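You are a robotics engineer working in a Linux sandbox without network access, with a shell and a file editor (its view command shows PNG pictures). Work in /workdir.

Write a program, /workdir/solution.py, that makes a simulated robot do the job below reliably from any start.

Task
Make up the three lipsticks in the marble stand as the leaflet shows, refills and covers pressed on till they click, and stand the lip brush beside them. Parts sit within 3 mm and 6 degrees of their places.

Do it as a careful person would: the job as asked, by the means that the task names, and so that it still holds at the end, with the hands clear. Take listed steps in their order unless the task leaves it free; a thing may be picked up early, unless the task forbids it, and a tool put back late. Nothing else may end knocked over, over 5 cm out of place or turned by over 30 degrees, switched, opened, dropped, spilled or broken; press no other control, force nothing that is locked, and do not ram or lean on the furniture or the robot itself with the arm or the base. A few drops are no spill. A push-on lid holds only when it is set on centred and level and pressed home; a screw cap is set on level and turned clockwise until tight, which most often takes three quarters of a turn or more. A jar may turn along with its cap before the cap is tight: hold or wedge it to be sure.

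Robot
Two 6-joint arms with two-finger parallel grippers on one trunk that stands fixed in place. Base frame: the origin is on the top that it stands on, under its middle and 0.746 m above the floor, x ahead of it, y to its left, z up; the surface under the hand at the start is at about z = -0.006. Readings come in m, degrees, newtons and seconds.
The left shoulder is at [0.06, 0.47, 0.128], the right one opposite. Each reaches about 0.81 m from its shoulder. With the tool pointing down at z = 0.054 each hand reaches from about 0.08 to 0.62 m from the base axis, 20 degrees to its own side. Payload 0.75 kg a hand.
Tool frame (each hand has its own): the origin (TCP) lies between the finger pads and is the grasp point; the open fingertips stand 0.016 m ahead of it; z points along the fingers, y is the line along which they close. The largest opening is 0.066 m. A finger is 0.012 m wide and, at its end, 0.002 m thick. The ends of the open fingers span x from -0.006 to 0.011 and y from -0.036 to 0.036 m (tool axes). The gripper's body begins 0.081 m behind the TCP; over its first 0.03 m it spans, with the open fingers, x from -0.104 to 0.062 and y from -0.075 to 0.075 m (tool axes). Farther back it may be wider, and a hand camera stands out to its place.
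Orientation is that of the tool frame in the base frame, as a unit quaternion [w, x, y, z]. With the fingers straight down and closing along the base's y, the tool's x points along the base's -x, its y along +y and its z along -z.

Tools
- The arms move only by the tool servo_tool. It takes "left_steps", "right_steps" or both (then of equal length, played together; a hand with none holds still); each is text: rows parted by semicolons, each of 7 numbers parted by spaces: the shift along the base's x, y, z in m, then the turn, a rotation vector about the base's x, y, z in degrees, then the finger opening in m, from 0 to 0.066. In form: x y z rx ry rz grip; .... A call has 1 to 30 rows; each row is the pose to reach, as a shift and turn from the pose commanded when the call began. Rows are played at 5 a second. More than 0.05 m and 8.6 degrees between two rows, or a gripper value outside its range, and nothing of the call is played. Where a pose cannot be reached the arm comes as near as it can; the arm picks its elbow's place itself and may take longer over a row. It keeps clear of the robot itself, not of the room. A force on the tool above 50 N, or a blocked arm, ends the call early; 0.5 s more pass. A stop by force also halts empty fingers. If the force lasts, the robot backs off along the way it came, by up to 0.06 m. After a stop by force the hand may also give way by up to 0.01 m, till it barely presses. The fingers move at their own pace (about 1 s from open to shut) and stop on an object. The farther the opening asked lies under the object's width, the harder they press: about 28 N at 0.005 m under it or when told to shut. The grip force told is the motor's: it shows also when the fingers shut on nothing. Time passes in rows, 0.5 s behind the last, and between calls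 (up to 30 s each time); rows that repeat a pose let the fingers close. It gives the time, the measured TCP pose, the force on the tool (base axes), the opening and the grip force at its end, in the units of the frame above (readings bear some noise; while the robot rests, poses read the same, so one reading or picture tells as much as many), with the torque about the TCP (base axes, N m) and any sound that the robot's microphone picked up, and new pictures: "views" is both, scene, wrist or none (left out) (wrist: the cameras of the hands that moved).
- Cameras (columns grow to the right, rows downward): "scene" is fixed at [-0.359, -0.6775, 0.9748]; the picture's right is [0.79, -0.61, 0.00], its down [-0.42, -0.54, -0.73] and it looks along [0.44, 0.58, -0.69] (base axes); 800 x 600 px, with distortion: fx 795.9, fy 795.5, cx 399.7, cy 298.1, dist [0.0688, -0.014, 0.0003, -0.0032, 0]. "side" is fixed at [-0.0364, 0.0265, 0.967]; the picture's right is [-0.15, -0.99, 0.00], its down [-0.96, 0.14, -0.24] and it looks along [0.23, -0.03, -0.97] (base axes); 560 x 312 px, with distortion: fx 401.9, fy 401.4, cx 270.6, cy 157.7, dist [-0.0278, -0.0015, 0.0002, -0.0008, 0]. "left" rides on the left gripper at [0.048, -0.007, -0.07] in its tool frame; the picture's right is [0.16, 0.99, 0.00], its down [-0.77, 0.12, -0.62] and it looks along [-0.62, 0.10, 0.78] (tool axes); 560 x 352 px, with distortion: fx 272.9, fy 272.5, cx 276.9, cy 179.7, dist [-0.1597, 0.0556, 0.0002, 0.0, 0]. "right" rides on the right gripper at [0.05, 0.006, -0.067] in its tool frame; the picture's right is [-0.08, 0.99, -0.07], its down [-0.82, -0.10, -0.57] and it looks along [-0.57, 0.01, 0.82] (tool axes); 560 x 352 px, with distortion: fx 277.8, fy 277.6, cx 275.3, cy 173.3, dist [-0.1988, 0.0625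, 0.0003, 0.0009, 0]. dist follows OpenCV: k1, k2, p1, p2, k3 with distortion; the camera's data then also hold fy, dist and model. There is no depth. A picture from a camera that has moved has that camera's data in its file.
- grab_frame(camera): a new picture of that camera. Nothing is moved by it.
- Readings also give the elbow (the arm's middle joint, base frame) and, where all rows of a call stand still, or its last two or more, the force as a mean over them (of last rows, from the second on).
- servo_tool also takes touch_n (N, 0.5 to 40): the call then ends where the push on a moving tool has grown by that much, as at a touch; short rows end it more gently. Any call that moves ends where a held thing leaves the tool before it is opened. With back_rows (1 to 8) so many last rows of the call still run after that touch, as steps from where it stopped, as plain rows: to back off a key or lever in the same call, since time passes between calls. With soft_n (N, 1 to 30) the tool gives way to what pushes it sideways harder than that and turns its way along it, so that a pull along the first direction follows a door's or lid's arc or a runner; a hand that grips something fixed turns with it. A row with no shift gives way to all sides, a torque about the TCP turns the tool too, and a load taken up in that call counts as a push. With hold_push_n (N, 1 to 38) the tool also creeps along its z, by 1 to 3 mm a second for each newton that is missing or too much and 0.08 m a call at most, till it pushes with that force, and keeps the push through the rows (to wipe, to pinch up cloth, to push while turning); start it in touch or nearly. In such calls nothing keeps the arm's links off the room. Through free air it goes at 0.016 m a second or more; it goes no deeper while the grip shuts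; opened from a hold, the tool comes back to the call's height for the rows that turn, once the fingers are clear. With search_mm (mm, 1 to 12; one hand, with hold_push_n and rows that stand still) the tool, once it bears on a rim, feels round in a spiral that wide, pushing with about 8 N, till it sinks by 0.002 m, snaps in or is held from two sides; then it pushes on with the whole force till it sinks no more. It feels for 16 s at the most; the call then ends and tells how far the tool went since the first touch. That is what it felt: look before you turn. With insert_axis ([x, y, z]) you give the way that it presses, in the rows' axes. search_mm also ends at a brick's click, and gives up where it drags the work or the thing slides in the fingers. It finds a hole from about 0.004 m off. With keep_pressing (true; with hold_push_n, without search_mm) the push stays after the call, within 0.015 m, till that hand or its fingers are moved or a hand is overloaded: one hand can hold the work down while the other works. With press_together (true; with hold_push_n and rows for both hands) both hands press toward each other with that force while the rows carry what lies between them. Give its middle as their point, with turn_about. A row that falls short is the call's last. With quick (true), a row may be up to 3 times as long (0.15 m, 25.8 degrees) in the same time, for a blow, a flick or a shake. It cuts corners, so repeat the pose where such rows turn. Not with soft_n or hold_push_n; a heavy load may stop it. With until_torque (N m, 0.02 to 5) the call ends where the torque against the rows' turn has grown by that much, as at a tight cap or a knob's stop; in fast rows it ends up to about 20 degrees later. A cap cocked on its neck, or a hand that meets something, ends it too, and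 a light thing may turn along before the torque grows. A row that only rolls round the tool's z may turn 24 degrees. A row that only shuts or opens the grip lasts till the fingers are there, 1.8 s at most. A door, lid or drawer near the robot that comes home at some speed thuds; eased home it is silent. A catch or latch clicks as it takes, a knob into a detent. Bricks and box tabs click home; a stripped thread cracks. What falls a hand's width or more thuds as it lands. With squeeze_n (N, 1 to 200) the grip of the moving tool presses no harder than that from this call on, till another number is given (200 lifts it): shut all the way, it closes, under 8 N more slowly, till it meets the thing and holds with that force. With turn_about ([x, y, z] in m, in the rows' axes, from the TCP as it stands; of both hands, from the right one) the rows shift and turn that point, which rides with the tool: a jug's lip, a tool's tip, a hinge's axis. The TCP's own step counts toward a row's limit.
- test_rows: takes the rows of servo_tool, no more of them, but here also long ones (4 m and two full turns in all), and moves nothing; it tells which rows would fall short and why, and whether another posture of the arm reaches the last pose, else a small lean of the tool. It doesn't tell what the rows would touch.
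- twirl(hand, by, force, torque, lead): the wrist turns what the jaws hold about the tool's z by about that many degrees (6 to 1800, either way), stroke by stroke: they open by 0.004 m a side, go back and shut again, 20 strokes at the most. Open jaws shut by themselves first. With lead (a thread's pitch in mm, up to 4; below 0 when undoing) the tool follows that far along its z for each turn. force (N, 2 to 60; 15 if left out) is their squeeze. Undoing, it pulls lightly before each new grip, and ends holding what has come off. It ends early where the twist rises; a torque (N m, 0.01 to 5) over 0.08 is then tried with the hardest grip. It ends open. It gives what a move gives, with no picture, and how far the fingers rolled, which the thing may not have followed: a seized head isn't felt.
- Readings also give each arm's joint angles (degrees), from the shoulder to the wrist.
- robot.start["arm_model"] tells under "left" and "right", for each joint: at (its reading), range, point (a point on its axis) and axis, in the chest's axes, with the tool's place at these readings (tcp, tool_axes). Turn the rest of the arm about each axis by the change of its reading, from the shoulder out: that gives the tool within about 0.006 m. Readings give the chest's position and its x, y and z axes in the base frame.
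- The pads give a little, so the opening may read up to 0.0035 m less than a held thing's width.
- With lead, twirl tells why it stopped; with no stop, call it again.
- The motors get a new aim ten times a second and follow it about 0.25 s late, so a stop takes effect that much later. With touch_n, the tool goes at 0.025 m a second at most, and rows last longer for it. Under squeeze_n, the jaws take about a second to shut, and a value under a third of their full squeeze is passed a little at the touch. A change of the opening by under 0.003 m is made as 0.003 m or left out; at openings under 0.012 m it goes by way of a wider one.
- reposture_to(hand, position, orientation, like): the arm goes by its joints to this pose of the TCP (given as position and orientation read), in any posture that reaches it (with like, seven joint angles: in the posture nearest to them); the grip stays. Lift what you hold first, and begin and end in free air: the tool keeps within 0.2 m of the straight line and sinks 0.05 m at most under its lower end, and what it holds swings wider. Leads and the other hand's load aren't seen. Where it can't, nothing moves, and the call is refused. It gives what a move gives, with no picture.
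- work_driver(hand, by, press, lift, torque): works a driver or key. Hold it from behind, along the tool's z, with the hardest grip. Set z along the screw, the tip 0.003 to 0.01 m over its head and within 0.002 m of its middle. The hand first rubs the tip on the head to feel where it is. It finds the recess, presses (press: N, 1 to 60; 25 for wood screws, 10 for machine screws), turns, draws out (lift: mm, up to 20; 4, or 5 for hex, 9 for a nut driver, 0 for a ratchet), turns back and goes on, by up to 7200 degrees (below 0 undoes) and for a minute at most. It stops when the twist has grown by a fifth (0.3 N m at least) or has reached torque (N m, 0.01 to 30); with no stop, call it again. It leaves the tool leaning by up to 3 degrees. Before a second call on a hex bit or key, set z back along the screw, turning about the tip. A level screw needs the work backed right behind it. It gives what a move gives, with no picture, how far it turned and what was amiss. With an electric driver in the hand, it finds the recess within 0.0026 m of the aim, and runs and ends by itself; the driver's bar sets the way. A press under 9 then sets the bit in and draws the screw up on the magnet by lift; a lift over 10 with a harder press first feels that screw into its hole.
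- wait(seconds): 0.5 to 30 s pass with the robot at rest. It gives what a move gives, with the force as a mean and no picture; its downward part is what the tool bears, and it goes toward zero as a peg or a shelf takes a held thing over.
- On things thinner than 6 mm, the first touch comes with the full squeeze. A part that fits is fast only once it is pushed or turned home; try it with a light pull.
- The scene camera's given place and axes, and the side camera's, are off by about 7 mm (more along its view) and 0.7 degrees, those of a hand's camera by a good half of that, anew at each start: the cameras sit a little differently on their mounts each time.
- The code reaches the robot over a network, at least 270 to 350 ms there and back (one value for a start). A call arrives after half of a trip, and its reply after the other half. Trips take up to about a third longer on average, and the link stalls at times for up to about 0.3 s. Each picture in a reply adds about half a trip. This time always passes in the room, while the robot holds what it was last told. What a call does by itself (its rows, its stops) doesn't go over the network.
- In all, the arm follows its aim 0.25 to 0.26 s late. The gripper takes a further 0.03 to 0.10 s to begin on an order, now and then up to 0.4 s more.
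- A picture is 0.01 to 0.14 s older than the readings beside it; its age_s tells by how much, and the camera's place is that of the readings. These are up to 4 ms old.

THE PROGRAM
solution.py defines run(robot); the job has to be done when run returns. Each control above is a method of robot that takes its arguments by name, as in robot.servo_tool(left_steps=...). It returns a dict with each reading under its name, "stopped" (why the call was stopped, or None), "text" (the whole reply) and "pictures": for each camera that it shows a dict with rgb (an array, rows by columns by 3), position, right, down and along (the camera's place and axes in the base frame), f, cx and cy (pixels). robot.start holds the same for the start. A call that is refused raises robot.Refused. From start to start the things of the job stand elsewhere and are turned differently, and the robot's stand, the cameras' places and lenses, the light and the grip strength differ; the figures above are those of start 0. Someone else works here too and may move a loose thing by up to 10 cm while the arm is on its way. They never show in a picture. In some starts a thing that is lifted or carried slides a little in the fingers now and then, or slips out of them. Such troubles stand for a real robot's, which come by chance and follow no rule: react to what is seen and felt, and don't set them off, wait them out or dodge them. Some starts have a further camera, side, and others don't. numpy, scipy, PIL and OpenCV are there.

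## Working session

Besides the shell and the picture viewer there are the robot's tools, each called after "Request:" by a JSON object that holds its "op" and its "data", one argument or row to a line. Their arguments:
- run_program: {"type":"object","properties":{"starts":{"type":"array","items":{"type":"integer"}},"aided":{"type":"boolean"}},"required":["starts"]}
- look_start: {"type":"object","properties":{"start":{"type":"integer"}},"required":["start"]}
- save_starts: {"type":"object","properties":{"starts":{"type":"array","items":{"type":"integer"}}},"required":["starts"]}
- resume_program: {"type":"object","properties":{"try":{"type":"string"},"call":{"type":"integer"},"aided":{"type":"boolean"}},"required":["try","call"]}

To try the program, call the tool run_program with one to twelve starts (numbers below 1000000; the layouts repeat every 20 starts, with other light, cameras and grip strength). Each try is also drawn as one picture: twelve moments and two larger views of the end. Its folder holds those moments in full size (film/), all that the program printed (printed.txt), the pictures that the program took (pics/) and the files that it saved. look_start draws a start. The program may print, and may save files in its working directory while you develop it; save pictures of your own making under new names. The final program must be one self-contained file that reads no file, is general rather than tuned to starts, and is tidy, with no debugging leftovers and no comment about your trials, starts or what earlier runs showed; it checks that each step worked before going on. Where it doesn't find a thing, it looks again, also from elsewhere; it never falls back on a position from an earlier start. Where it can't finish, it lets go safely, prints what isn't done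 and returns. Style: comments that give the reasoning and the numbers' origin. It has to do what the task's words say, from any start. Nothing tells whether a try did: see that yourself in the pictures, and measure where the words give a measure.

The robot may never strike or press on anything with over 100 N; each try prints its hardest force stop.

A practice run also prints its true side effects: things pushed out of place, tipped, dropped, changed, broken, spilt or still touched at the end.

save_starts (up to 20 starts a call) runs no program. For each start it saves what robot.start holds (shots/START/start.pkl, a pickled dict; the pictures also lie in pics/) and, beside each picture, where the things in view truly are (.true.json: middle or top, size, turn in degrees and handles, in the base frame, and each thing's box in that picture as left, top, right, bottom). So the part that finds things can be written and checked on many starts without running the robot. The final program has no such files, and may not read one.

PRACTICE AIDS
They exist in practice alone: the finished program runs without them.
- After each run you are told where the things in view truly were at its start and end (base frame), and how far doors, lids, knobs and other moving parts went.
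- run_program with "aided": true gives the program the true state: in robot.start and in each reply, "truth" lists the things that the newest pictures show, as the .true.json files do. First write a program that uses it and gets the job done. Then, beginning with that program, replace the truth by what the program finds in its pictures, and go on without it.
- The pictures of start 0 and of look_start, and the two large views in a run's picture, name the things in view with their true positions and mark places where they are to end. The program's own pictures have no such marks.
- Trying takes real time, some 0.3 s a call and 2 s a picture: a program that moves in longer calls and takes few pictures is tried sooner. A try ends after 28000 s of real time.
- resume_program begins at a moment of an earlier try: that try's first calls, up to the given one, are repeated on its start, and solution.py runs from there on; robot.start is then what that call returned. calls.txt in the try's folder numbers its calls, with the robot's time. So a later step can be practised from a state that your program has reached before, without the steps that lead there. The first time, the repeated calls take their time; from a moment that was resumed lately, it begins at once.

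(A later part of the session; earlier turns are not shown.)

```bash
cd /workdir && cat src/45_fitting.py src/35_measures.py
```

```text
# ---------------------------------------------------------------------------
# Fitting a shape's edges to pictures
# ---------------------------------------------------------------------------

STEP = 0.5          # px between the samples across an edge
GOOD_BLOCK = 0.45   # a well fitted block matches 0.5 to 0.75
GOOD_PART = 0.3     # a part 0.35 (white on pale wood) to 0.8; bare wood or an empty hole below 0.25


class Outline:
    """A thing's edge points in one picture, and the contrast across each of
    them, up to `reach` pixels to either side."""

    def __init__(self, thing, picture, others, reach):
        self.thing, self.picture, self.others = thing, picture, others
        nominal, directions, sorts = thing.marks_seen_from(picture.eye, others)
        pixels = picture.project(thing.point(nominal))
        shown = picture.shows(pixels)
        seen, painted = shown & (sorts <= SHARP), shown & (sorts > SHARP)
        self.shades, self.paints = picture.colours(pixels[painted]) / picture.white, sorts[painted]
        self.nominal, self.pixels = nominal[seen], pixels[seen]
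        points = thing.point(self.nominal)
        slopes = (picture.project(points[:, None] + 1e-5 * np.eye(3)) - self.pixels[:, None]) / 1e-5
        along = np.einsum("nk,nkj->nj", directions[seen], slopes)
        self.across = unit(along[:, ::-1] * [1, -1])
        per_shift = np.einsum("nkj,nj->nk", slopes, self.across)
        # Pixels that each point moves across its edge for a twist of the thing.
        self.rates = np.c_[per_shift, np.cross(points - thing.place, per_shift)]
        offsets = np.arange(-reach - STEP, reach + 1.5 * STEP, STEP)
        crossing = self.pixels[:, None] + self.across[:, None] * offsets[:, None]
        one, two = (picture.colours(crossing + side * unit(along)[:, None]) for side in (-0.75, 0.75))
        colours = (one + two) / 2
        self.contrast = edge_contrast(colours[:, 2:] - colours[:, :-2], (two - one)[:, 1:-1] / 1.5,
                                      length(colours).mean(1, keepdims=True))

    def shades_beside(self):
        """Shades 2 mm outside the outline, where no known thing accounts for them."""
        eye, points = self.picture.eye, self.thing.point(self.nominal)
        aside = 2 * MM * unit(self.rates[:, :3])
        points = np.r_[points + aside, points - aside]
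        for thing in (self.thing, *self.others):
            points = points[~thing.hides(eye, 3 * points - 2 * eye, MM)]
        pixels = self.picture.project(points)
        return self.picture.colours(pixels[self.picture.shows(pixels)]) / self.picture.white


def edge_contrast(across, along, brightness):
    """How much more the colour changes across a line than along it. 1 is just
    above grain and wood stripes: per pixel, 2 grey levels and 3 % of the brightness."""
    return np.maximum(length(across) - length(along), 0) / (2 + 0.03 * brightness)


def sureness(contrast):
    """From 0 to 1, so that one glaring edge cannot outvote several plain ones."""
    return contrast ** 2 / (1 + contrast ** 2)


def nearest_edges(contrast, expected, tolerance):
    """For each point, the offset (px) of the likeliest edge, and its sureness."""
    offsets = (np.arange(contrast.shape[1]) - contrast.shape[1] // 2)[1:-1] * STEP
    before, here, after = contrast[:, :-2], contrast[:, 1:-1], contrast[:, 2:]
    likely = ((here > before) & (here >= after)) * sureness(here) * np.exp(
        -0.5 * ((offsets - expected[:, None]) / tolerance) ** 2)
    best = np.arange(len(here)), likely.argmax(1)
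    bend = np.maximum(2 * here[best] - before[best] - after[best], 1e-6)
    fine = np.clip((after[best] - before[best]) / (2 * bend), -0.5, 0.5)
    return offsets[best[1]] + STEP * fine, likely[best]


def search_edges(contrast, rates, start):
    """The step (in units of the doubt) that lays most points on edges. Random
    trials close in on it, so a nearer but wrong edge does not catch the fit."""
    chance = np.random.default_rng(0)
    rows, middle = np.arange(len(rates)), contrast.shape[1] // 2
    best = np.zeros(rates.shape[1])
    for width in (1, 0.6, 0.35, 0.2, 0.1):
        blur = max(0.7, 0.25 * width * np.median(length(rates))) / STEP
        support = gaussian_filter1d(maximum_filter1d(sureness(contrast), round(blur) | 1), blur)
        trials = best + np.r_[[0 * best], chance.normal(0, width, (300, len(best)))]
        columns = np.clip(np.rint(trials @ rates.T / STEP).astype(int) + middle, 0, 2 * middle)
        scores = support[rows, columns].mean(1) - 0.002 * ((start + trials) ** 2).sum(1)
        best = trials[scores.argmax()]
    return best


def fit(thing, pictures, doubt, others=(), searches=1):
    """The thing moved to where its edges match the pictures best; its `match`
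    tells how well. Each column of `doubt` is a twist by which it may be off."""
    amounts = np.zeros(doubt.shape[1])
    for stage in range(searches + 2):
        found = thing.at(nudged(thing.pose, doubt @ amounts))
        outlines = [Outline(found, p, others, 24 if stage < searches else 4) for p in pictures]
        if sum(len(o.pixels) for o in outlines) < 8:
            return found
        rates = np.concatenate([o.rates for o in outlines]) @ doubt
        contrast = np.concatenate([o.contrast for o in outlines])
        if stage < searches:
            amounts += search_edges(contrast, rates, amounts)
            continue
        # Points of one edge err together, so each counts as if it were 1 px unsure.
        step = 0 * amounts
        for tolerance in (1.5, 1.2, 0.9, 0.9):
            offsets, weights = nearest_edges(contrast, rates @ step, tolerance)
            weighted = rates.T * weights
            step = np.linalg.solve(weighted @ rates + np.eye(len(step)), weighted @ offsets - amounts)
        amounts += step
    found = thing.at(nudged(thing.pose, doubt @ amounts))
    found.match = weights.mean()
    rate_paint(found, outlines)
    return found


def rate_paint(thing, outlines):
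    """Note the thing's shade, and count into its match whether its paints are
    where they belong, and not just outside its outline."""
    shades = np.concatenate([o.shades for o in outlines])
    paints = np.concatenate([o.paints for o in outlines])
    if not len(paints):
        return
    agreement = paint_likeness(shades)[paints - LACQUER, np.arange(len(paints))].mean()
    if paints.min() <= WAX:
        thing.shade = np.median(shades[paints == paints.min()], axis=0)
        beside = np.concatenate([o.shades_beside() for o in outlines])
        agreement -= 2 * paint_likeness(beside)[paints.min() - LACQUER].sum() / (len(beside) + 9)
    thing.match += (0.5 if thing.kind == "refill" else 0.25) * (agreement - thing.match)


def doubt_of(level=0.0, height=0.0, tilt=0.0, yaw=0.0):
    """Doubts in mm and degrees, as `fit` takes them."""
    spread = np.array([level * MM, level * MM, height * MM, tilt * DEG, tilt * DEG, yaw * DEG])
    return np.diag(spread)[:, spread > 0]


def best_of(things):
    return max(things, key=lambda thing: thing.match, default=None)


# ---------------------------------------------------------------------------
# The set's design, in mm, measured in calibrated close-ups. All of it grows by
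# one factor, which the stand tells. A part's origin is its middle and its z
# points up once it is in its place; a block's origin is the middle of its top.
# ---------------------------------------------------------------------------

STAND_HALF, STAND_HEIGHT = (85, 35), 30
POCKETS, BRUSH_HOLE = (-60, -18, 24), 62.5          # along the stand
RACK_HALF, RACK_HEIGHT = (88, 24), 20
RACK_HOLES, RACK_DEPTH = (-66, -22, 22, 66), 16
BOARD = 6                                           # the boards' thickness
HALF_LENGTH = {"case": 19.5, "refill": 27.5, "cover": 26, "brush": 53.5}
# A seated part's middle above the stand's top, and how far it has gone past the rim that takes it.
SEAT_HEIGHT = {"case": 3.5, "refill": 33.3, "cover": 40, "brush": 31.5}
SEAT_DEPTH = {"case": 16, "refill": 17.2, "cover": 9, "brush": 22}


def stand_shape():
    shape = Shape(5).block(*STAND_HALF, -STAND_HEIGHT, 0).square(*STAND_HALF, 0, 1)
    for x in POCKETS:
        shape.square(13.2, 13.2, 0, 1, x=x, drawn=True)
    return shape.circle(5.6, 0, 1, x=BRUSH_HOLE, drawn=True)


def rack_shape():
    shape = Shape(5).block(*RACK_HALF, -RACK_HEIGHT, 0).square(*RACK_HALF, 0, 1)
    for x in RACK_HOLES:
        shape.circle(6.5, 0, 1, x=x, drawn=True)
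    return shape


# The leaflet is an A3 sheet that leans back. Measured from its middle: the three
# covers in its view from above, and the three refills in its third step.
LEAFLET_HALF, LEAFLET_SLOPE = (210, 150), 62 * DEG
DRAWN_COVERS = ((75.5, -84), (109.5, -84), (143.5, -84))
DRAWN_REFILLS = ((21.5, 71), (41, 67.5), (60, 64))


def leaflet_shape():
    shape = Shape(8).solid(*LEAFLET_HALF, -100, 0).square(*LEAFLET_HALF, 0, 1, drawn=True)
    for x, y in DRAWN_COVERS:
        shape.square(11, 11, 0, 1, x, y, drawn=True)
    return shape.square(69, 29, 0, 1, 124, -84, drawn=True)


SHAPES = {
    "leaflet": leaflet_shape(),
    "stand": stand_shape(),
    "rack": rack_shape(),
    # The room behind the leaflet's top edge is unknown, so it counts as a wall.
    "wall": Shape(20).solid(600, 100, 0, 700),
    # The camera pole at the robot's middle, the space that it leans back through, and an arm's foot.
    "pole": Shape(20).rod(55, 55, 0, 75).solid(30, 30, 75, 600, is_round=True),
    "mast": Shape(20).solid(120, 80, 0, 700),
    "foot": Shape(20).block(115, 110, 0, 150).square(115, 110, 0, -1),
    # A lacquered body under a gold collar with a round bore.
    "case": (Shape(2.5).block(11.8, 11.8, -19.5, 10.7, LACQUER).end(11.8, -19.5, -1, LACQUER)
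             .square(11.8, 11.8, -19.5, -1).square(11.8, 11.8, 10.7, 1)
             .block(9, 9, 10.7, 19.5, GOLD).square(9, 9, 10.7, 0).square(9, 9, 19.5, 1)
             .circle(7.3, 19.5, 1, drawn=True)),
    # A lacquered cap with a gold band round its mouth.
    "cover": (Shape(2.5).block(12, 12, -23, 26, LACQUER).end(12, 26, 1, LACQUER).square(12, 12, 26, 1)
              .block(12, 12, -26, -23, GOLD).square(12, 12, -23, 0).square(12, 12, -26, -1)
              .square(10, 10, -26, -1, drawn=True).end(10, -26, -1, BLACK)),
    # A gold stem, a sleeve in the wax's shade, a gold ring and the wax.
    "refill": (Shape(2).rod(5.8, 5.8, -27.5, -10.3, GOLD).circle(5.8, -27.5, -1)
               .rod(7.4, 7.4, -10.3, 7.5, WAX).circle(7.4, -10.3, -1)
               .solid(7.4, 7.4, 7.5, 9.4, is_round=True).circle(7.4, 7.5, 0).circle(7.4, 9.4, 1)
               .circle(5.9, 9.4, 0).rod(5.9, 5.9, 9.4, 21, WAX)
               .solid(4.5, 4.5, 21, 26, is_round=True).end(4, 26, 1, WAX)),
    # A black handle that thins toward both ends, a gold ferrule and the bristles.
    "brush": (Shape(2.5).rod(4, 4, -53.5, -33, BLACK).circle(4, -53.5, -1).rod(4, 5.8, -33, -19, BLACK)
              .rod(5.8, 5.8, -19, 15, BLACK).rod(5.8, 4, 15, 23, BLACK).circle(4, 23, 0)
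              .rod(3.9, 2.8, 23, 42, GOLD).circle(2.8, 42, 0).rod(2.8, 1.8, 42, 53.5)),
}

# A finger's cross-sections, as the other hand's camera shows them (tool axes, mm):
# z, x from and to, y from and to (beyond half the opening).
FINGER_SECTIONS = np.array([[15.5, -1, 9, 0, 1.5], [-33, -20, 22, 3.5, 23], [-52, -27, 27, 5, 26],
                            [-80, -24, 24, 6, 26]])
FINGER = np.concatenate([lattice(s[1:3], s[3:5], s[:1]) for s in FINGER_SECTIONS]) * MM
PINCH = np.array([4, 0, 13]) * MM   # the fingers toe in, so they hold at their very tips


def finger_balls():
    """A finger's surface as balls (x, y, z, radius) that swell toward its root."""
    balls = []
    for z in (15.5, 11, 6, 0, -7, -15, -24, -33, -43, -52, -66, -80):
        x0, x1, y0, y1 = (np.interp(-z, -FINGER_SECTIONS[:, 0], c) for c in FINGER_SECTIONS.T[1:])
        balls.append(lattice(np.linspace(x0, x1, 3 if z > -10 else 5), [y0, y1], [z], [(15.5 - z) / 25]))
    return np.concatenate(balls) * MM


FINGER_BALLS = finger_balls()
# The fingers' rail, the housing that stands out opposite the camera, and the wrist.
BODY_BALLS = np.r_[lattice([-11, 7], np.linspace(-62, 62, 6), [-95], [24]),
                   lattice([-92, -52], [-10, 10], [-107, -128], [22]),
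                   lattice([0], [0], [-130, -165, -200], [45])] * MM
```

```bash
cd /workdir && cat src/60_arm.py src/65_room.py
```

```text
# ---------------------------------------------------------------------------
# An arm. Each joint is a spring with dry friction: it follows its aim only
# when that leads it by more than some slack, and gravity shifts that band.
# ---------------------------------------------------------------------------

# Measured on the arm: torque against lead, and the lead in slow moves to either side.
STIFFNESS = np.array([43, 240, 215, 78, 37, 10])                # N m per radian
SLACK = np.array([0.11, 0.77, 0.35, 0.11, 0.15, 0.12]) * DEG
SAG = np.array([0, 0.8, 0.25, 0, 0.25, 0]) * DEG

OPEN = 66 * MM
ROW_SHIFT, ROW_TURN = 45 * MM, 8.3 * DEG                        # just under servo_tool's limits


class Arm:
    def __init__(self, robot, side):
        self.robot, self.side = robot, side
        model, chest = robot.start["arm_model"][side], np.round(robot.start["chest position"], 3)
        self.shoulder = chest + model["point"][1]
        tool_axes = Rotation.from_matrix(np.transpose(model["tool_axes"])).as_matrix()
        self.told_mount = (inverse(pose(chest + model["tcp"], tool_axes))
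                           @ told_camera(robot.start["pictures"][side]))
        self.zeros, self.mount, self.foot = np.zeros(6), self.told_mount, pose(self.shoulder)
        self.white = np.full(3, 160.0)
        self.load = None        # the part in the fingers, with its pose in the tool's frame
        self.load_gap = 0.0
        self.clicked = False
        self.read(robot.start)
        self.aim, self.opening = self.joints - SAG, OPEN
        self.bias = -SAG        # the lead at which a joint's friction bears nothing

    def read(self, reply):
        mirror = -1 if self.side == "left" else 1
        rough = np.delete(reply[f"{self.side}_joint angles"], 2) * DEG * [mirror, 1, 1, mirror, 1, mirror]
        # The angles are rounded to 0.1 degrees, which is 1 mm at the tool; its position to 0.1 mm.
        miss = reply[f"{self.side}_position"] - self.shoulder - forward(rough)[:3, 3]
        self.joints = rough + np.linalg.pinv(jacobian(rough)[:3]) @ miss
        self.gap = reply[f"{self.side}_finger_gap"]
        self.clicked |= any(sound in str(reply.get("heard")) for sound in ("click", "snap"))

    def tool_at(self, joints):
        return self.foot @ forward(joints + self.zeros)

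    def joints_for(self, tool):
        return backward(inverse(self.foot) @ tool) - self.zeros

    @property
    def tool(self):
        return self.tool_at(self.joints)

    @property
    def held(self):
        return self.load.at(self.tool @ self.load.pose)

    def balls(self, joints, opening, bare=False):
        """The forearm and the hand, with its load unless `bare`, as balls in the room."""
        finger = FINGER_BALLS + [0, opening / 2, 0, 0]
        camera = [*self.mount[:3, 3] - 15 * MM * UP, 21 * MM]
        hand = np.r_[finger, finger * [1, -1, 1, 1], BODY_BALLS, [camera]]
        if self.load and not bare:
            hand = np.r_[hand, np.pad(self.load.skin[::8], ((0, 0), (0, 1)))]
        elbow, wrist = carry(self.foot, joint_frames(joints + self.zeros)[0][2:4])
        return np.r_[np.c_[carry(self.tool_at(joints), hand[:, :3]), hand[:, 3]],
                     np.c_[np.linspace(elbow, wrist, 8), np.full(8, 45 * MM)]]

    def picture(self):
        return Picture(self.robot.grab_frame(camera=self.side)["pictures"][self.side], self)

    def send(self, aims):
        """One call that leads the joints through these aims. Returns why it fell short, if it did.
        Rows count from the commanded pose, which isn't told: `aim` keeps track of it."""
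        start = forward(self.aim)
        rows = [[*twist_between(start, forward(aim)) / np.repeat([1, DEG], 3), self.opening] for aim in aims]
        steps = ";".join(" ".join(f"{value:.5f}" for value in row) for row in rows)
        try:
            reply = self.robot.servo_tool(**{f"{self.side}_steps": steps})
        except self.robot.Refused as refusal:
            raise Trouble(f"a move was refused: {refusal}") from refusal
        self.read(reply)
        self.aim, fault = aims[-1], reply["stopped"]
        if fault:
            self.aim, self.bias = self.joints, -SAG
        elif f"{self.side} hand out of reach" in reply["text"]:
            self.aim, self.bias = self.joints - SAG, -SAG
            fault = f"the {self.side} arm fell short"
        # The pads give by 1 mm or so; far more than that, and the fingers have lost their hold.
        if self.load and self.gap < self.load_gap - 5 * MM:
            lost, self.load = self.load, None
            raise Trouble(f"the {lost} slipped out of the fingers")
        return fault

    def play(self, aims):
        # Twenty rows stay short of half a turn, beyond which a rotation vector is ambiguous.
        for first in range(0, len(aims), 20):
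            fault = self.send(aims[first:first + 20])
            if fault:
                raise Trouble(fault)

    def follow(self, way, pace=0.65):
        """Move through these joint angles, to within the slack. Pace 1 would be the fastest
        that rows allow; at two thirds of it even a blow on a wall stays far under 100 N."""
        corners = [self.aim] + [joints - SAG for joints in way]
        self.play([aim for a, b in zip(corners, corners[1:]) for aim in stations(a, b, pace)]
                  + corners[-1:])
        # At the start and after a stop the commanded pose is only guessed;
        # where the arm comes to rest reveals it by and by.
        off = self.joints - SAG - self.aim
        if abs(off).max() > 4 * DEG:
            self.aim = self.aim + off
            raise Trouble(f"the {self.side} arm did not arrive")
        self.aim = self.aim + 0.08 * off
        lead = self.aim - self.joints
        self.bias = np.clip((self.bias - SAG) / 2, lead - SLACK, lead + SLACK)

    def creep(self, tool):
        """One slow move toward a pose. Returns what each joint is still short of it."""
        goal = self.joints_for(tool)
        if joint_margin(goal) < -5 * DEG:
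            raise Trouble(f"the {self.side} arm is at the end of its reach")
        step = goal - self.joints
        # A joint that is as good as there gets no lead beyond the bias: friction holds it.
        aim = goal + self.bias + SLACK * np.sign(step) * (abs(step) > 0.07 * DEG)
        relaxed = self.joints + self.bias
        self.play(stations(self.aim, relaxed, 0.5) + stations(relaxed, aim, 0.12))
        return goal - self.joints

    def settle(self, tool, tolerance=1.5 * MM):
        """Creep through free air until the tool is at this pose. Each move ends
        some 0.6 mm off by chance, so a few tries are all that is of use."""
        for _ in range(4):
            short = self.creep(tool)
            self.bias = self.bias + 0.4 * np.clip(short, -0.7 * DEG, 0.7 * DEG)
            if length(self.tool[:3, 3] - tool[:3, 3]) < tolerance:
                return

    def press(self, force, joints):
        """Bear straight down with this force (N) from these joint angles. Aiming lower
        instead would also push sideways, since the joints differ in stiffness."""
        wrench = -force * np.r_[UP, np.cross(self.tool[:3, :3] @ PINCH, UP)]
        lead = jacobian(joints + self.zeros).T @ wrench / STIFFNESS
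        friction = np.clip(3 * lead, -SLACK, SLACK)
        self.send(stations(self.aim, joints + self.bias + lead + friction, 0.15))

    def relax(self):
        self.press(0, self.joints)

    def set_fingers(self, opening):
        self.opening = min(opening, OPEN)
        self.play([self.aim] * 2)

    def line_to(self, tool):
        """Joint angles along the straight way to a pose, as far as the arm reaches."""
        twist = twist_between(self.tool, tool)
        shares = np.linspace(0, 1, int(length(twist[:3]) / (15 * MM)) + 2)[1:]
        way = (self.joints_for(nudged(self.tool, twist * share)) for share in shares)
        return list(itertools.takewhile(lambda joints: joint_margin(joints) > -3 * DEG, way))


def stations(start, end, pace):
    """Even steps from one set of joint angles to another, each short enough for a row."""
    count = 1
    while True:
        steps = list(np.linspace(start, end, count + 1))
        tools = [forward(joints) for joints in steps]
        twists = np.array([twist_between(a, b) for a, b in zip(tools, tools[1:])])
        excess = max(length(twists[:, :3]).max() / ROW_SHIFT, length(twists[:, 3:]).max() / ROW_TURN) / pace
        if excess <= 1:
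            return steps[1:]
        count = int(count * excess) + 1


# ---------------------------------------------------------------------------
# The room: what is known to stand where, and how an arm gets round it
# ---------------------------------------------------------------------------

BERTH = 15 * MM     # kept from everything in fast moves, which stray by about 1 cm
# Drawn in like this, the hand is 0.3 m over the table and clear of the work at any waist angle.
TUCKED = np.array([0, -25, 100, 0, 98, 0]) * DEG
# In this direction (tool axes) the hand's camera looks past the fingertips.
SIGHT = rot_y(-22 * DEG)


class Room:
    def __init__(self, robot):
        self.arms = [Arm(robot, side) for side in ("left", "right")]
        self.chance = np.random.default_rng(0)
        self.table = -6 * MM    # as the robot's description has it, until the stand tells
        # How high things may reach that are not known yet: at first, the leaflet.
        self.unknown_height = 2 * LEAFLET_HALF[1] * np.sin(LEAFLET_SLOPE) * MM
        self.stand = self.leaflet = self.rack = None
        self.sightings = []     # those that the arms were first calibrated on
        self.loose = []
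        self.seated = []        # with their poses in the stand's frame

    @property
    def built(self):
        return [part.at(self.stand.pose @ part.pose) for part in self.seated]

    @property
    def fixtures(self):
        feet = [Thing("foot", pose([*arm.shoulder[:2], self.table])) for arm in self.arms]
        blocks = filter(None, (self.stand, self.leaflet, self.rack))
        return [Thing("pole", pose(self.table * UP)), *feet, *blocks, *self.built]

    @property
    def bounds(self):
        """Spaces that the arms keep out of."""
        spaces = [Thing("mast", pose([-0.14, 0, 0]))]
        if self.leaflet:
            level = rot_z(heading(self.leaflet.pose[:3, 0]))
            top = self.leaflet.point([0, LEAFLET_HALF[1] * MM, 0])
            spaces.append(Thing("wall", pose(top * [1, 1, 0] + 0.1 * level[:, 1], level)))
        return spaces

    def things(self, but=None):
        return self.fixtures + [part for part in self.loose if part is not but]

    def other(self, arm):
        return self.arms[arm is self.arms[0]]

    def nearest_arms(self, place):
        return sorted(self.arms, key=lambda arm: length(arm.shoulder - place))

    def berth(self, arm, way, also=()):
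        """The arm's distance from everything, for each set of joint angles in `way`."""
        balls = np.array([arm.balls(joints, max(arm.gap, arm.opening)) for joints in way])
        other = self.other(arm)
        others = np.concatenate([other.balls(other.joints, other.gap), *also])
        return np.minimum.reduce([clearance(balls, self.things() + self.bounds), ball_clearance(balls, others),
                                  lowest(balls) - self.table - self.unknown_height])

    def shortfall(self, arm, corners):
        """By how much a way through these joint angles passes too close to something."""
        way = [arm.joints] + [q for a, b in zip([arm.joints, *corners], corners) for q in stations(a, b, 0.4)]
        berths = self.berth(arm, way)
        tips = np.array([forward(joints)[:3, 3] for joints in way])
        # Where an end of the way lies close to something, the way has to draw off from there.
        needed = [berths[end] - 3 * MM + 0.2 * length(tips - tips[end]) for end in (0, -1)]
        return (np.minimum(BERTH, np.minimum(*needed)) - berths).max()

    def route(self, arm, goal, detours=0, leeway=0.0):
        """A free way to these joint angles, or None: with the arm drawn in at either
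        end as far as needed, else by one of so many random detours."""
        def drawn_in(joints, share):
            return joints + (TUCKED - joints) * [0, share, share, share, share, 0]

        ways = [[drawn_in(arm.joints, first), drawn_in(goal, last), goal]
                for first, last in sorted(itertools.product((0, 0.25, 0.55, 1), repeat=2), key=sum)]
        for share in self.chance.uniform(0, 1, detours):
            via = arm.joints + (goal - arm.joints) * share + self.chance.normal(0, 20 * DEG, 6)
            ways.append([np.clip(via, JOINT_LOW, JOINT_HIGH), goal])
        return next((way for way in ways if self.shortfall(arm, way) < leeway), None)

    def travel(self, arm, goal):
        way = self.route(arm, goal, 40) or self.route(arm, goal, 100, BERTH / 2)
        if way is None:
            raise Trouble(f"the {arm.side} arm finds no free way")
        arm.follow(way)

    def park(self, arm):
        if abs(arm.joints - TUCKED)[:5].max() > 5 * DEG:
            self.travel(arm, TUCKED)

    def above(self, arm, tool):
        """The pose over this one from which the arm may move fast, or the highest in reach."""
        for _ in range(14):
            higher = shifted(tool, 10 * MM * UP)
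            if joint_margin(arm.joints_for(higher)) < 0:
                break
            tool = higher
            if self.berth(arm, [arm.joints_for(tool)])[0] > BERTH + 5 * MM:
                break
        return tool

    def come_down(self, arm, tool):
        self.travel(arm, arm.joints_for(self.above(arm, tool)))
        arm.follow(arm.line_to(tool), 0.35)

    def rise(self, arm):
        arm.follow(arm.line_to(self.above(arm, arm.tool)), 0.3)

    def vantages(self, arm, place, distances, slopes):
        """Random joint angles that aim the camera at a place, and its eye for each.
        Distances (m) and slopes above the level (degrees) are ranges."""
        count = 4000
        angles = self.chance.uniform([-180, 90 + slopes[0], -180], [180, 90 + slopes[1], 180], (count, 3))
        sights = Rotation.from_euler("ZYZ", angles, degrees=True).as_matrix()
        eyes = place - sights[..., 2] * self.chance.uniform(*distances, (count, 1))
        tools = np.tile(np.eye(4), (count, 1, 1))
        tools[:, :3, :3] = sights @ SIGHT.T
        tools[:, :3, 3] = eyes - tools[:, :3, :3] @ arm.mount[:3, 3]
        joints = arm.joints_for(tools)
        reached = joint_margin(joints) > 0
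        return joints[reached], eyes[reached]

    def hidden(self, place, eyes):
        """From which eyes something hides the place, other than what is at it."""
        return np.any([t.hides(place, eyes, 2 * MM) for t in self.things() if t.distance(place) > 4 * MM], 0)

    def look(self, arm, place, distances, slopes, dislike, also=()):
        """A picture of a place from the free vantage whose eye is least disliked; None if
        there is none. `also` are further balls to keep clear of."""
        if not arm.load:
            arm.opening = OPEN
        joints, eyes = self.vantages(arm, place, distances, slopes)
        costs = dislike(eyes) + 5 * length(eyes - place) + 0.1 * length(joints - arm.joints)
        for batch in np.array_split(joints[np.argsort(costs)], 20):
            for goal in batch[self.berth(arm, batch, also) > BERTH + 3 * MM][:2] if len(batch) else ():
                way = self.route(arm, goal)
                if way:
                    arm.follow(way)
                    return arm.picture()
        return None

    def look_around(self, place, count, distances, slopes):
        """Pictures of a place from directions well apart."""
        pictures = []

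        def dislike(eyes):
            alike = [np.maximum(unit(eyes - place) @ unit(p.eye - place) - 0.4, 0) ** 2 for p in pictures]
            return 6 * sum(alike) + 3 * self.hidden(place, eyes)

        for arm in sorted(self.nearest_arms(place), key=lambda arm: arm.load is not None):
            while len(pictures) < count:
                self.park(self.other(arm))
                picture = self.look(arm, place, distances, slopes, dislike)
                if picture is None:
                    break
                pictures.append(picture)
        return pictures


def lowest(balls):
    return (balls[..., 2] - balls[..., 3]).min(-1)


def clearance(balls, things, most=80 * MM):
    """For each set of balls, its distance from the nearest thing."""
    gaps = np.full(balls.shape[:-1], most)
    for thing in things:
        near = length(balls[..., :3] - thing.place) - balls[..., 3] < thing.shape.radius * thing.size + most
        gaps[near] = np.minimum(gaps[near], thing.distance(balls[near][:, :3]) - balls[near][:, 3])
    return gaps.min(-1)


def ball_clearance(balls, others):
    return np.array([(cdist(b[:, :3], others[:, :3]) - b[:, 3:] - others[:, 3]).min() for b in balls])
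```

```bash
cd /workdir && cat src/70_survey.py src/75_plan.py
```

```text
# ---------------------------------------------------------------------------
# Looking over the work
# ---------------------------------------------------------------------------

# Each colour's tint and its green level against white. Light shifts these a lot, but
# alike for all three, so the colours of a kind are always told apart together.
LACQUERS = {"teal": (-0.45, -0.05, 0.35), "white": (0.05, -0.1, 0.65), "navy": (-0.05, 0.4, 0.2)}
WAXES = {"pink": (0.5, 0.0, 0.42), "red": (0.78, -0.1, 0.26), "purple": (0.42, 0.25, 0.23)}
PALETTES = {"case": LACQUERS, "cover": LACQUERS, "refill": WAXES, "brush": {"black": (0, 0, 1)}}


def colours_of(shades, palette):
    """The different names from the palette that suit these shades best."""
    def misfit(shade, name):
        red, blue, green = palette[name]
        return length(np.subtract([*tint(shade), 0.5 * np.log(shade[1])], [red, blue, 0.5 * np.log(green)])) ** 2

    return min(itertools.permutations(palette, len(shades)), key=lambda names: sum(map(misfit, shades, names)))


def get_bearings(room):
    """Find the stand and the leaflet roughly, from higher up than anything stands."""
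    arm = room.arms[1]
    for each in room.arms:
        room.park(each)
    # The work lies where both arms reach; the leaflet faces the robot from behind it.
    middle, back = np.array([0.22, 0, room.table]), np.array([0.42, 0, room.table])
    for _ in range(4):
        pictures = [room.look(arm, middle, (0.36, 0.44), (70, 90), lambda eyes: 0)] + [
            room.look(arm, back + [0, y, 0], (0.4, 0.5), (45, 70), lambda eyes: 10 * abs(eyes[:, 1] - y))
            for y in (0.05, -0.15)]
        pictures = list(filter(None, pictures))
        stand, picture = max(((spot_stand(p, room.table + STAND_HEIGHT * MM, (0.94, 1, 1.06)), p)
                              for p in pictures), key=lambda pair: pair[0].match)
        if stand.match > GOOD_BLOCK:
            room.stand = stand.at(pose(stand.place, rot_z(heading(stand.pose[:3, 0]))))
            arm.white = marble_colour(stand, picture)
            # It is taken to be a little nearer than it looks, to be safe.
            leaflet = spot_leaflet(pictures, room.table)
            room.leaflet = leaflet.at(shifted(leaflet.pose, [-10 * MM, 0, 0]))
            room.unknown_height = 2 * HALF_LENGTH["brush"] * MM
            return
    raise Trouble("the stand is nowhere to be seen")


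def calibration_postures(room, arm, count=9):
    """Postures that look at the stand and differ as much as possible."""
    joints = room.vantages(arm, room.stand.place, (0.2, 0.3), (35, 90))[0][:400]
    # Before calibration, the hand and the leaflet may each be some centimetres off.
    joints = joints[room.berth(arm, joints) > 30 * MM]
    spread, chosen = joints * [2, 2, 1.5, 1.5, 1.5, 0.7], [0]
    while len(chosen) < count:
        chosen.append(cdist(spread, spread[chosen]).min(1).argmax())
    return sorted(joints[chosen], key=lambda q: q[5])


def calibrate_arms(room):
    """Calibrate both arms on the stand. Tells whether the pictures agreed."""
    left, right = room.arms
    lefts, rights = [], []
    for arm, postures in ((right, rights), (left, lefts)):
        room.park(arm)
        postures += calibration_postures(room, arm)
    # One arm looks both first and last, so that it shows if the stand is moved meanwhile.
    pictures = []
    for arm, postures in ((right, rights[::2]), (left, lefts), (right, rights[1::2])):
        room.park(room.other(arm))
        for way in filter(None, (room.route(arm, joints) for joints in postures)):
            arm.follow(way)
            pictures.append(arm.picture())
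    stand = room.stand
    fits = [(p, spot_stand(p, stand.place[2], [stand.size])) for p in pictures]
    sightings = [Sighting(stand, p, seen) for p, seen in fits if seen.match > GOOD_BLOCK]
    while min(sum(s.picture.arm is arm for s in sightings) for arm in room.arms) >= 6:
        calibrate(room.arms, sightings)
        misses = [np.percentile(np.r_[abs(s.misses()), 9], 75) for s in sightings]
        if max(misses) < 1:
            break
        sightings.pop(np.argmax(misses))
    else:
        return False
    pictures = [s.picture.place() for s in sightings]
    room.sightings = sightings_of(stand.at(stand.pose), pictures)
    for arm in room.arms:
        arm.white = np.median([marble_colour(stand, p) for p in pictures if p.arm is arm], axis=0)
    room.table = stand.point([0, 0, -STAND_HEIGHT * MM])[2]
    return True


def survey(room, spread=1.0, seats=()):
    """Find everything anew, in the strip before the leaflet; `spread` widens it.
    `seats` are parts as they would sit in the stand: a lost one may have dropped in."""
    front = room.leaflet.point([0, -LEAFLET_HALF[1] * MM, 0])[0]
    pictures = []
    for y, back in itertools.product((-0.2, -0.03, 0.03, 0.2), (0.08, 0.27)):
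        place = np.array([max(front - back * spread, 0.1), y * spread, room.table])
        pictures += room.look_around(place, 2, (0.27, 0.34), (50, 85))
    find_blocks(room, pictures)
    size = room.stand.size
    parts = racked_parts(room.rack, pictures) if room.rack else []
    sitting = [fit(seat, views_of(seat.place, pictures, ()), doubt_of(1, 3, 4, 2), room.fixtures)
               for seat in (seat.at(room.stand.pose @ seat.pose) for seat in seats)]
    parts += [part for part in sitting if part.match > GOOD_BLOCK]
    parts += find_parts(pictures, size, room.table, room.fixtures + parts)
    room.loose = [part for part in parts if part.match > GOOD_PART]
    # What may still turn up unseen is a part that someone has moved: a refill's height at most.
    room.unknown_height = 2 * HALF_LENGTH["refill"] * size * MM


def find_blocks(room, pictures):
    """Find the stand, the rack and the leaflet. These pictures have the blocks in
    all their corners, so they also sharpen the calibration."""
    find_stand(room, pictures)
    stand = room.stand
    rack = fit(spot_block("rack", pictures, room.table + RACK_HEIGHT * stand.size * MM, [stand.size]),
               pictures, doubt_of(2, 1, 0, 2), [stand])
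    room.rack = rack if rack.match > GOOD_PART and not rack.overlaps(stand) else None
    sightings = room.sightings + sightings_of(stand, pictures, room.built)
    calibrate(room.arms, sightings + (sightings_of(rack, pictures, [stand]) if room.rack else []))
    for picture in pictures:
        picture.place()
    room.table = stand.point([0, 0, -STAND_HEIGHT * MM])[2]
    room.leaflet = best_of(fit(guess, pictures, doubt_of(10, 2, 1, 2), [stand], searches=2)
                           for guess in (room.leaflet, spot_leaflet(pictures, room.table)))


def find_stand(room, pictures):
    """Fit the stand where it was and where the pictures hint at it, and keep the best."""
    spotted = spot_block("stand", pictures, room.stand.place[2], [room.stand.size])
    found = []
    for guess in (room.stand, spotted, spotted.at(spotted.pose @ pose(axes=rot_z(np.pi)))):
        contents = [part.at(guess.pose @ part.pose) for part in room.seated]
        found.append(fit(guess, pictures, doubt_of(2, 0, 0, 2), contents))
    room.stand = best_of(found)


def inspect(room, part):
    """Replace a loose part by what close looks show of it; None if it isn't there."""
    pictures = room.look_around(part.place, 3, (0.17, 0.25), (35, 75))
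    others = room.things(but=part)
    seed = part.point(UP * SEED_HEIGHT.get(part.kind, 0) * MM)
    seen = best_of(filter(None, [refit(part, pictures, others),
                                 recognise([part.kind], seed, part.size, pictures, room.table, others)]))
    room.loose.remove(part)
    if seen.match < GOOD_PART:
        return None
    seen.colour = part.colour
    room.loose.append(seen)
    return seen


def read_leaflet(room, places, half, palette):
    """The colours drawn at these places of the leaflet, as two looks agree on them."""
    place = room.leaflet.point(np.r_[places[1], 0] * MM)
    readings = []
    for arm in np.repeat(room.nearest_arms(place), 3):
        room.park(room.other(arm))
        picture = room.look(arm, place, (0.2, 0.3), (10, 65),
                            lambda eyes: -2 * unit(eyes - place) @ room.leaflet.pose[:3, 2])
        shades = picture and drawn_shades(fit(room.leaflet, [picture], doubt_of(2, 2, 0.5, 0.5)),
                                          picture, places, half)
        if shades:
            colours = colours_of(shades, palette)
            if colours in readings:
                return colours
            readings.append(colours)
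    raise Trouble("the leaflet can't be read")


# ---------------------------------------------------------------------------
# Choosing a grasp. A lying part needs a quarter turn: the hand leans one way
# when it picks the part up and the other way when it sets it in.
# ---------------------------------------------------------------------------

# Where a part may be held: height along it and its width there (mm), best first.
# A refill is held by its sleeve, or by its stem if only to be moved; never by its wax.
HOLDS = {"case": [(3, 24)], "cover": [(13, 24), (3, 24)], "refill": [(-1, 15)],
         "brush": [(-8, 11.6), (8, 11.6)]}
MOVING_HOLDS = {**HOLDS, "refill": [(-1, 15), (-17, 11)], "cover": [(0, 24), (13, 24), (-13, 24)]}
# Turns about its own axis that leave a part the same; for round ones a choice of them.
SPINS = {"case": 4, "cover": 4, "refill": 30, "brush": 30}
RELEASE = 3 * MM    # by this much each finger opens to let go


@dataclass
class Plan:
    cost: float
    arm: Arm = None
    grip: np.ndarray = None     # the tool's pose in the part's frame
    width: float = None
    opening: float = None       # on the way down to the part
    goal: np.ndarray = None     # the part's pose when it is let go


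def spins_of(part, first=0.0):
    return np.array([pose(axes=rot_z(first + heading(spoke))) for spoke in spokes(SPINS[part.kind])])


def pose_costs(room, arm, part, tools, opening, floor):
    """How awkward each tool pose is; infinite if the hand can't come down into it."""
    flat = tools.reshape(-1, 4, 4)
    joints = arm.joints_for(flat)
    raised = shifted(flat, (HALF_LENGTH[part.kind] + 35) * MM * UP)
    margins = np.minimum(joint_margin(joints), joint_margin(arm.joints_for(raised)))
    leans = np.arccos(np.clip(-flat[:, 2, 2], -1, 1))
    costs = np.full(len(flat), np.inf)
    # Fingers that close at more than 30 degrees to the level don't get round a lying part.
    able = (margins > 2 * DEG) & (leans < 71 * DEG) & (abs(flat[:, 2, 1]) < 0.5)
    if able.any():
        balls = np.array([arm.balls(q, opening, bare=True) for q in joints[able]])
        swept = np.concatenate([balls + [0, 0, up * MM, 0] for up in (0, 15)], axis=1)
        things = room.things(but=part) + room.bounds
        # A finger's sloping back may ease the rack or a lying part aside by a few mm. If there
        # is no other way, it may glide down the stand or the leaflet: the arm is soft sideways.
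        light = [t for t in things if t.kind == "rack" or t in room.loose and lean(t.pose) > 60 * DEG]
        heavy = [room.stand, room.leaflet]
        rest = [t for t in things if t not in light + heavy]
        gaps = np.array([clearance(swept, group, 8 * MM) for group in (light, heavy, rest)]).T / MM
        height = lowest(balls) - floor
        awkward = (((2 - gaps / 4) ** 2).sum(1) + 20 * (gaps[:, 1] < 1) + ramp(height, 4 * MM, 0)
                   + leans[able] + (leans[able] / (50 * DEG)) ** 4 + 3 * abs(flat[able, 2, 1])
                   + ramp(margins[able], 15 * DEG, 0))
        costs[able] = np.where((gaps > [-6, -6, 1]).all(1) & (height > 0.5 * MM), awkward, np.inf)
    return costs.reshape(tools.shape[:-2])


def plan_moves(room, part, starts, goals, holds):
    """For each pair of a start and a goal pose, the best way between them with one grasp."""
    floor = max(room.table, min(part.at(starts[0]).skin[:, 2].min() - 2 * MM, room.table + BOARD * MM))
    # One of the spins closes the fingers level on a lying round part.
    spins = spins_of(part, heading(starts[0][2, :2]) if SPINS[part.kind] > 4 else 0)
    starts, goals = np.array(starts)[:, None], np.array(goals)[:, None]
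    best = {pair: Plan(np.inf) for pair in np.ndindex(len(starts), len(goals))}
    for arm, (rank, hold), tilt in itertools.product(
            room.arms, enumerate(holds[part.kind]), np.arange(-180, 180, 10) * DEG):
        height, width = np.multiply(hold, part.size * MM)
        grips = spins @ pose(height * UP, pointing_down(0, tilt)) @ pose(-PINCH)
        places = pose_costs(room, arm, part, goals @ grips, width + 2 * RELEASE, room.table)
        # The fingers come down 6 mm from the part or, where it is cramped, 3 mm.
        for cramped, opening in enumerate((width + 12 * MM, width + 6 * MM)) if places.min() < np.inf else ():
            picks = pose_costs(room, arm, part, starts @ grips, opening, floor)
            for (i, j), rival in best.items():
                cost = (picks[i].min() + places[j].min() + cramped + 0.3 * rank
                        + 3 * length(arm.shoulder - starts[i, 0, :3, 3]))
                if cost < rival.cost:
                    grip = grips[picks[i].argmin()]
                    best[i, j] = Plan(cost, arm, grip, width, opening,
                                      goals[j, 0] @ grips[places[j].argmin()] @ inverse(grip))
    return list(best.values())


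def resting_poses(room, part, tilt):
    """The part at this tilt, turned various ways, on a free spot to either side of the stand."""
    spots = lattice(np.arange(0.12, 0.45, 0.02), np.arange(-0.3, 0.31, 0.02), [room.table + 15 * MM], [0])
    free = clearance(spots[:, None], room.things(but=part))
    poses = []
    for arm in room.arms:
        wish = (2 * room.stand.place + arm.shoulder) / 3 + [0.08, 0, 0]
        spot = spots[np.argmax(free - 0.2 * length(spots[:, :2] - wish[:2])), :3]
        for yaw in np.arange(0, 360, 45) * DEG:
            rest = pose(spot, rot_z(yaw) @ rot_y(tilt))
            poses.append(shifted(rest, (room.table - part.at(rest).skin[:, 2].min()) * UP))
    return poses


def choose_plan(room, part, seat):
    """The next move of the part, and whether that brings it to its seat. Where it
    lies badly for that, it is first laid down better."""
    direct, = plan_moves(room, part, [part.pose], [seat], HOLDS)
    # A quarter turn in the open costs about 6, and a detour 3 at the least.
    if direct.cost < 8.5:
        return direct, True
    stands = SPINS[part.kind] == 4 and lean(part.pose) < 45 * DEG
    rests = resting_poses(room, part, 0 if stands else np.pi / 2)
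    legs = zip(plan_moves(room, part, [part.pose], rests, MOVING_HOLDS),
               plan_moves(room, part, rests, [seat], HOLDS))
    first, second = min(legs, key=lambda pair: pair[0].cost + pair[1].cost)
    if min(direct.cost, first.cost + second.cost) == np.inf:
        raise Trouble(f"no hand gets at the {part}")
    return (direct, True) if direct.cost < first.cost + second.cost else (first, False)


def best_goal(room, arm, goals):
    """Of these poses for the part in the hand, the one that suits the present grip best, or None."""
    poses = (np.array(goals)[:, None] @ spins_of(arm.load)).reshape(-1, 4, 4)
    costs = pose_costs(room, arm, arm.load, poses @ inverse(arm.load.pose), arm.gap + 2 * RELEASE, room.table)
    return poses[costs.argmin()] if costs.min() < np.inf else None
```

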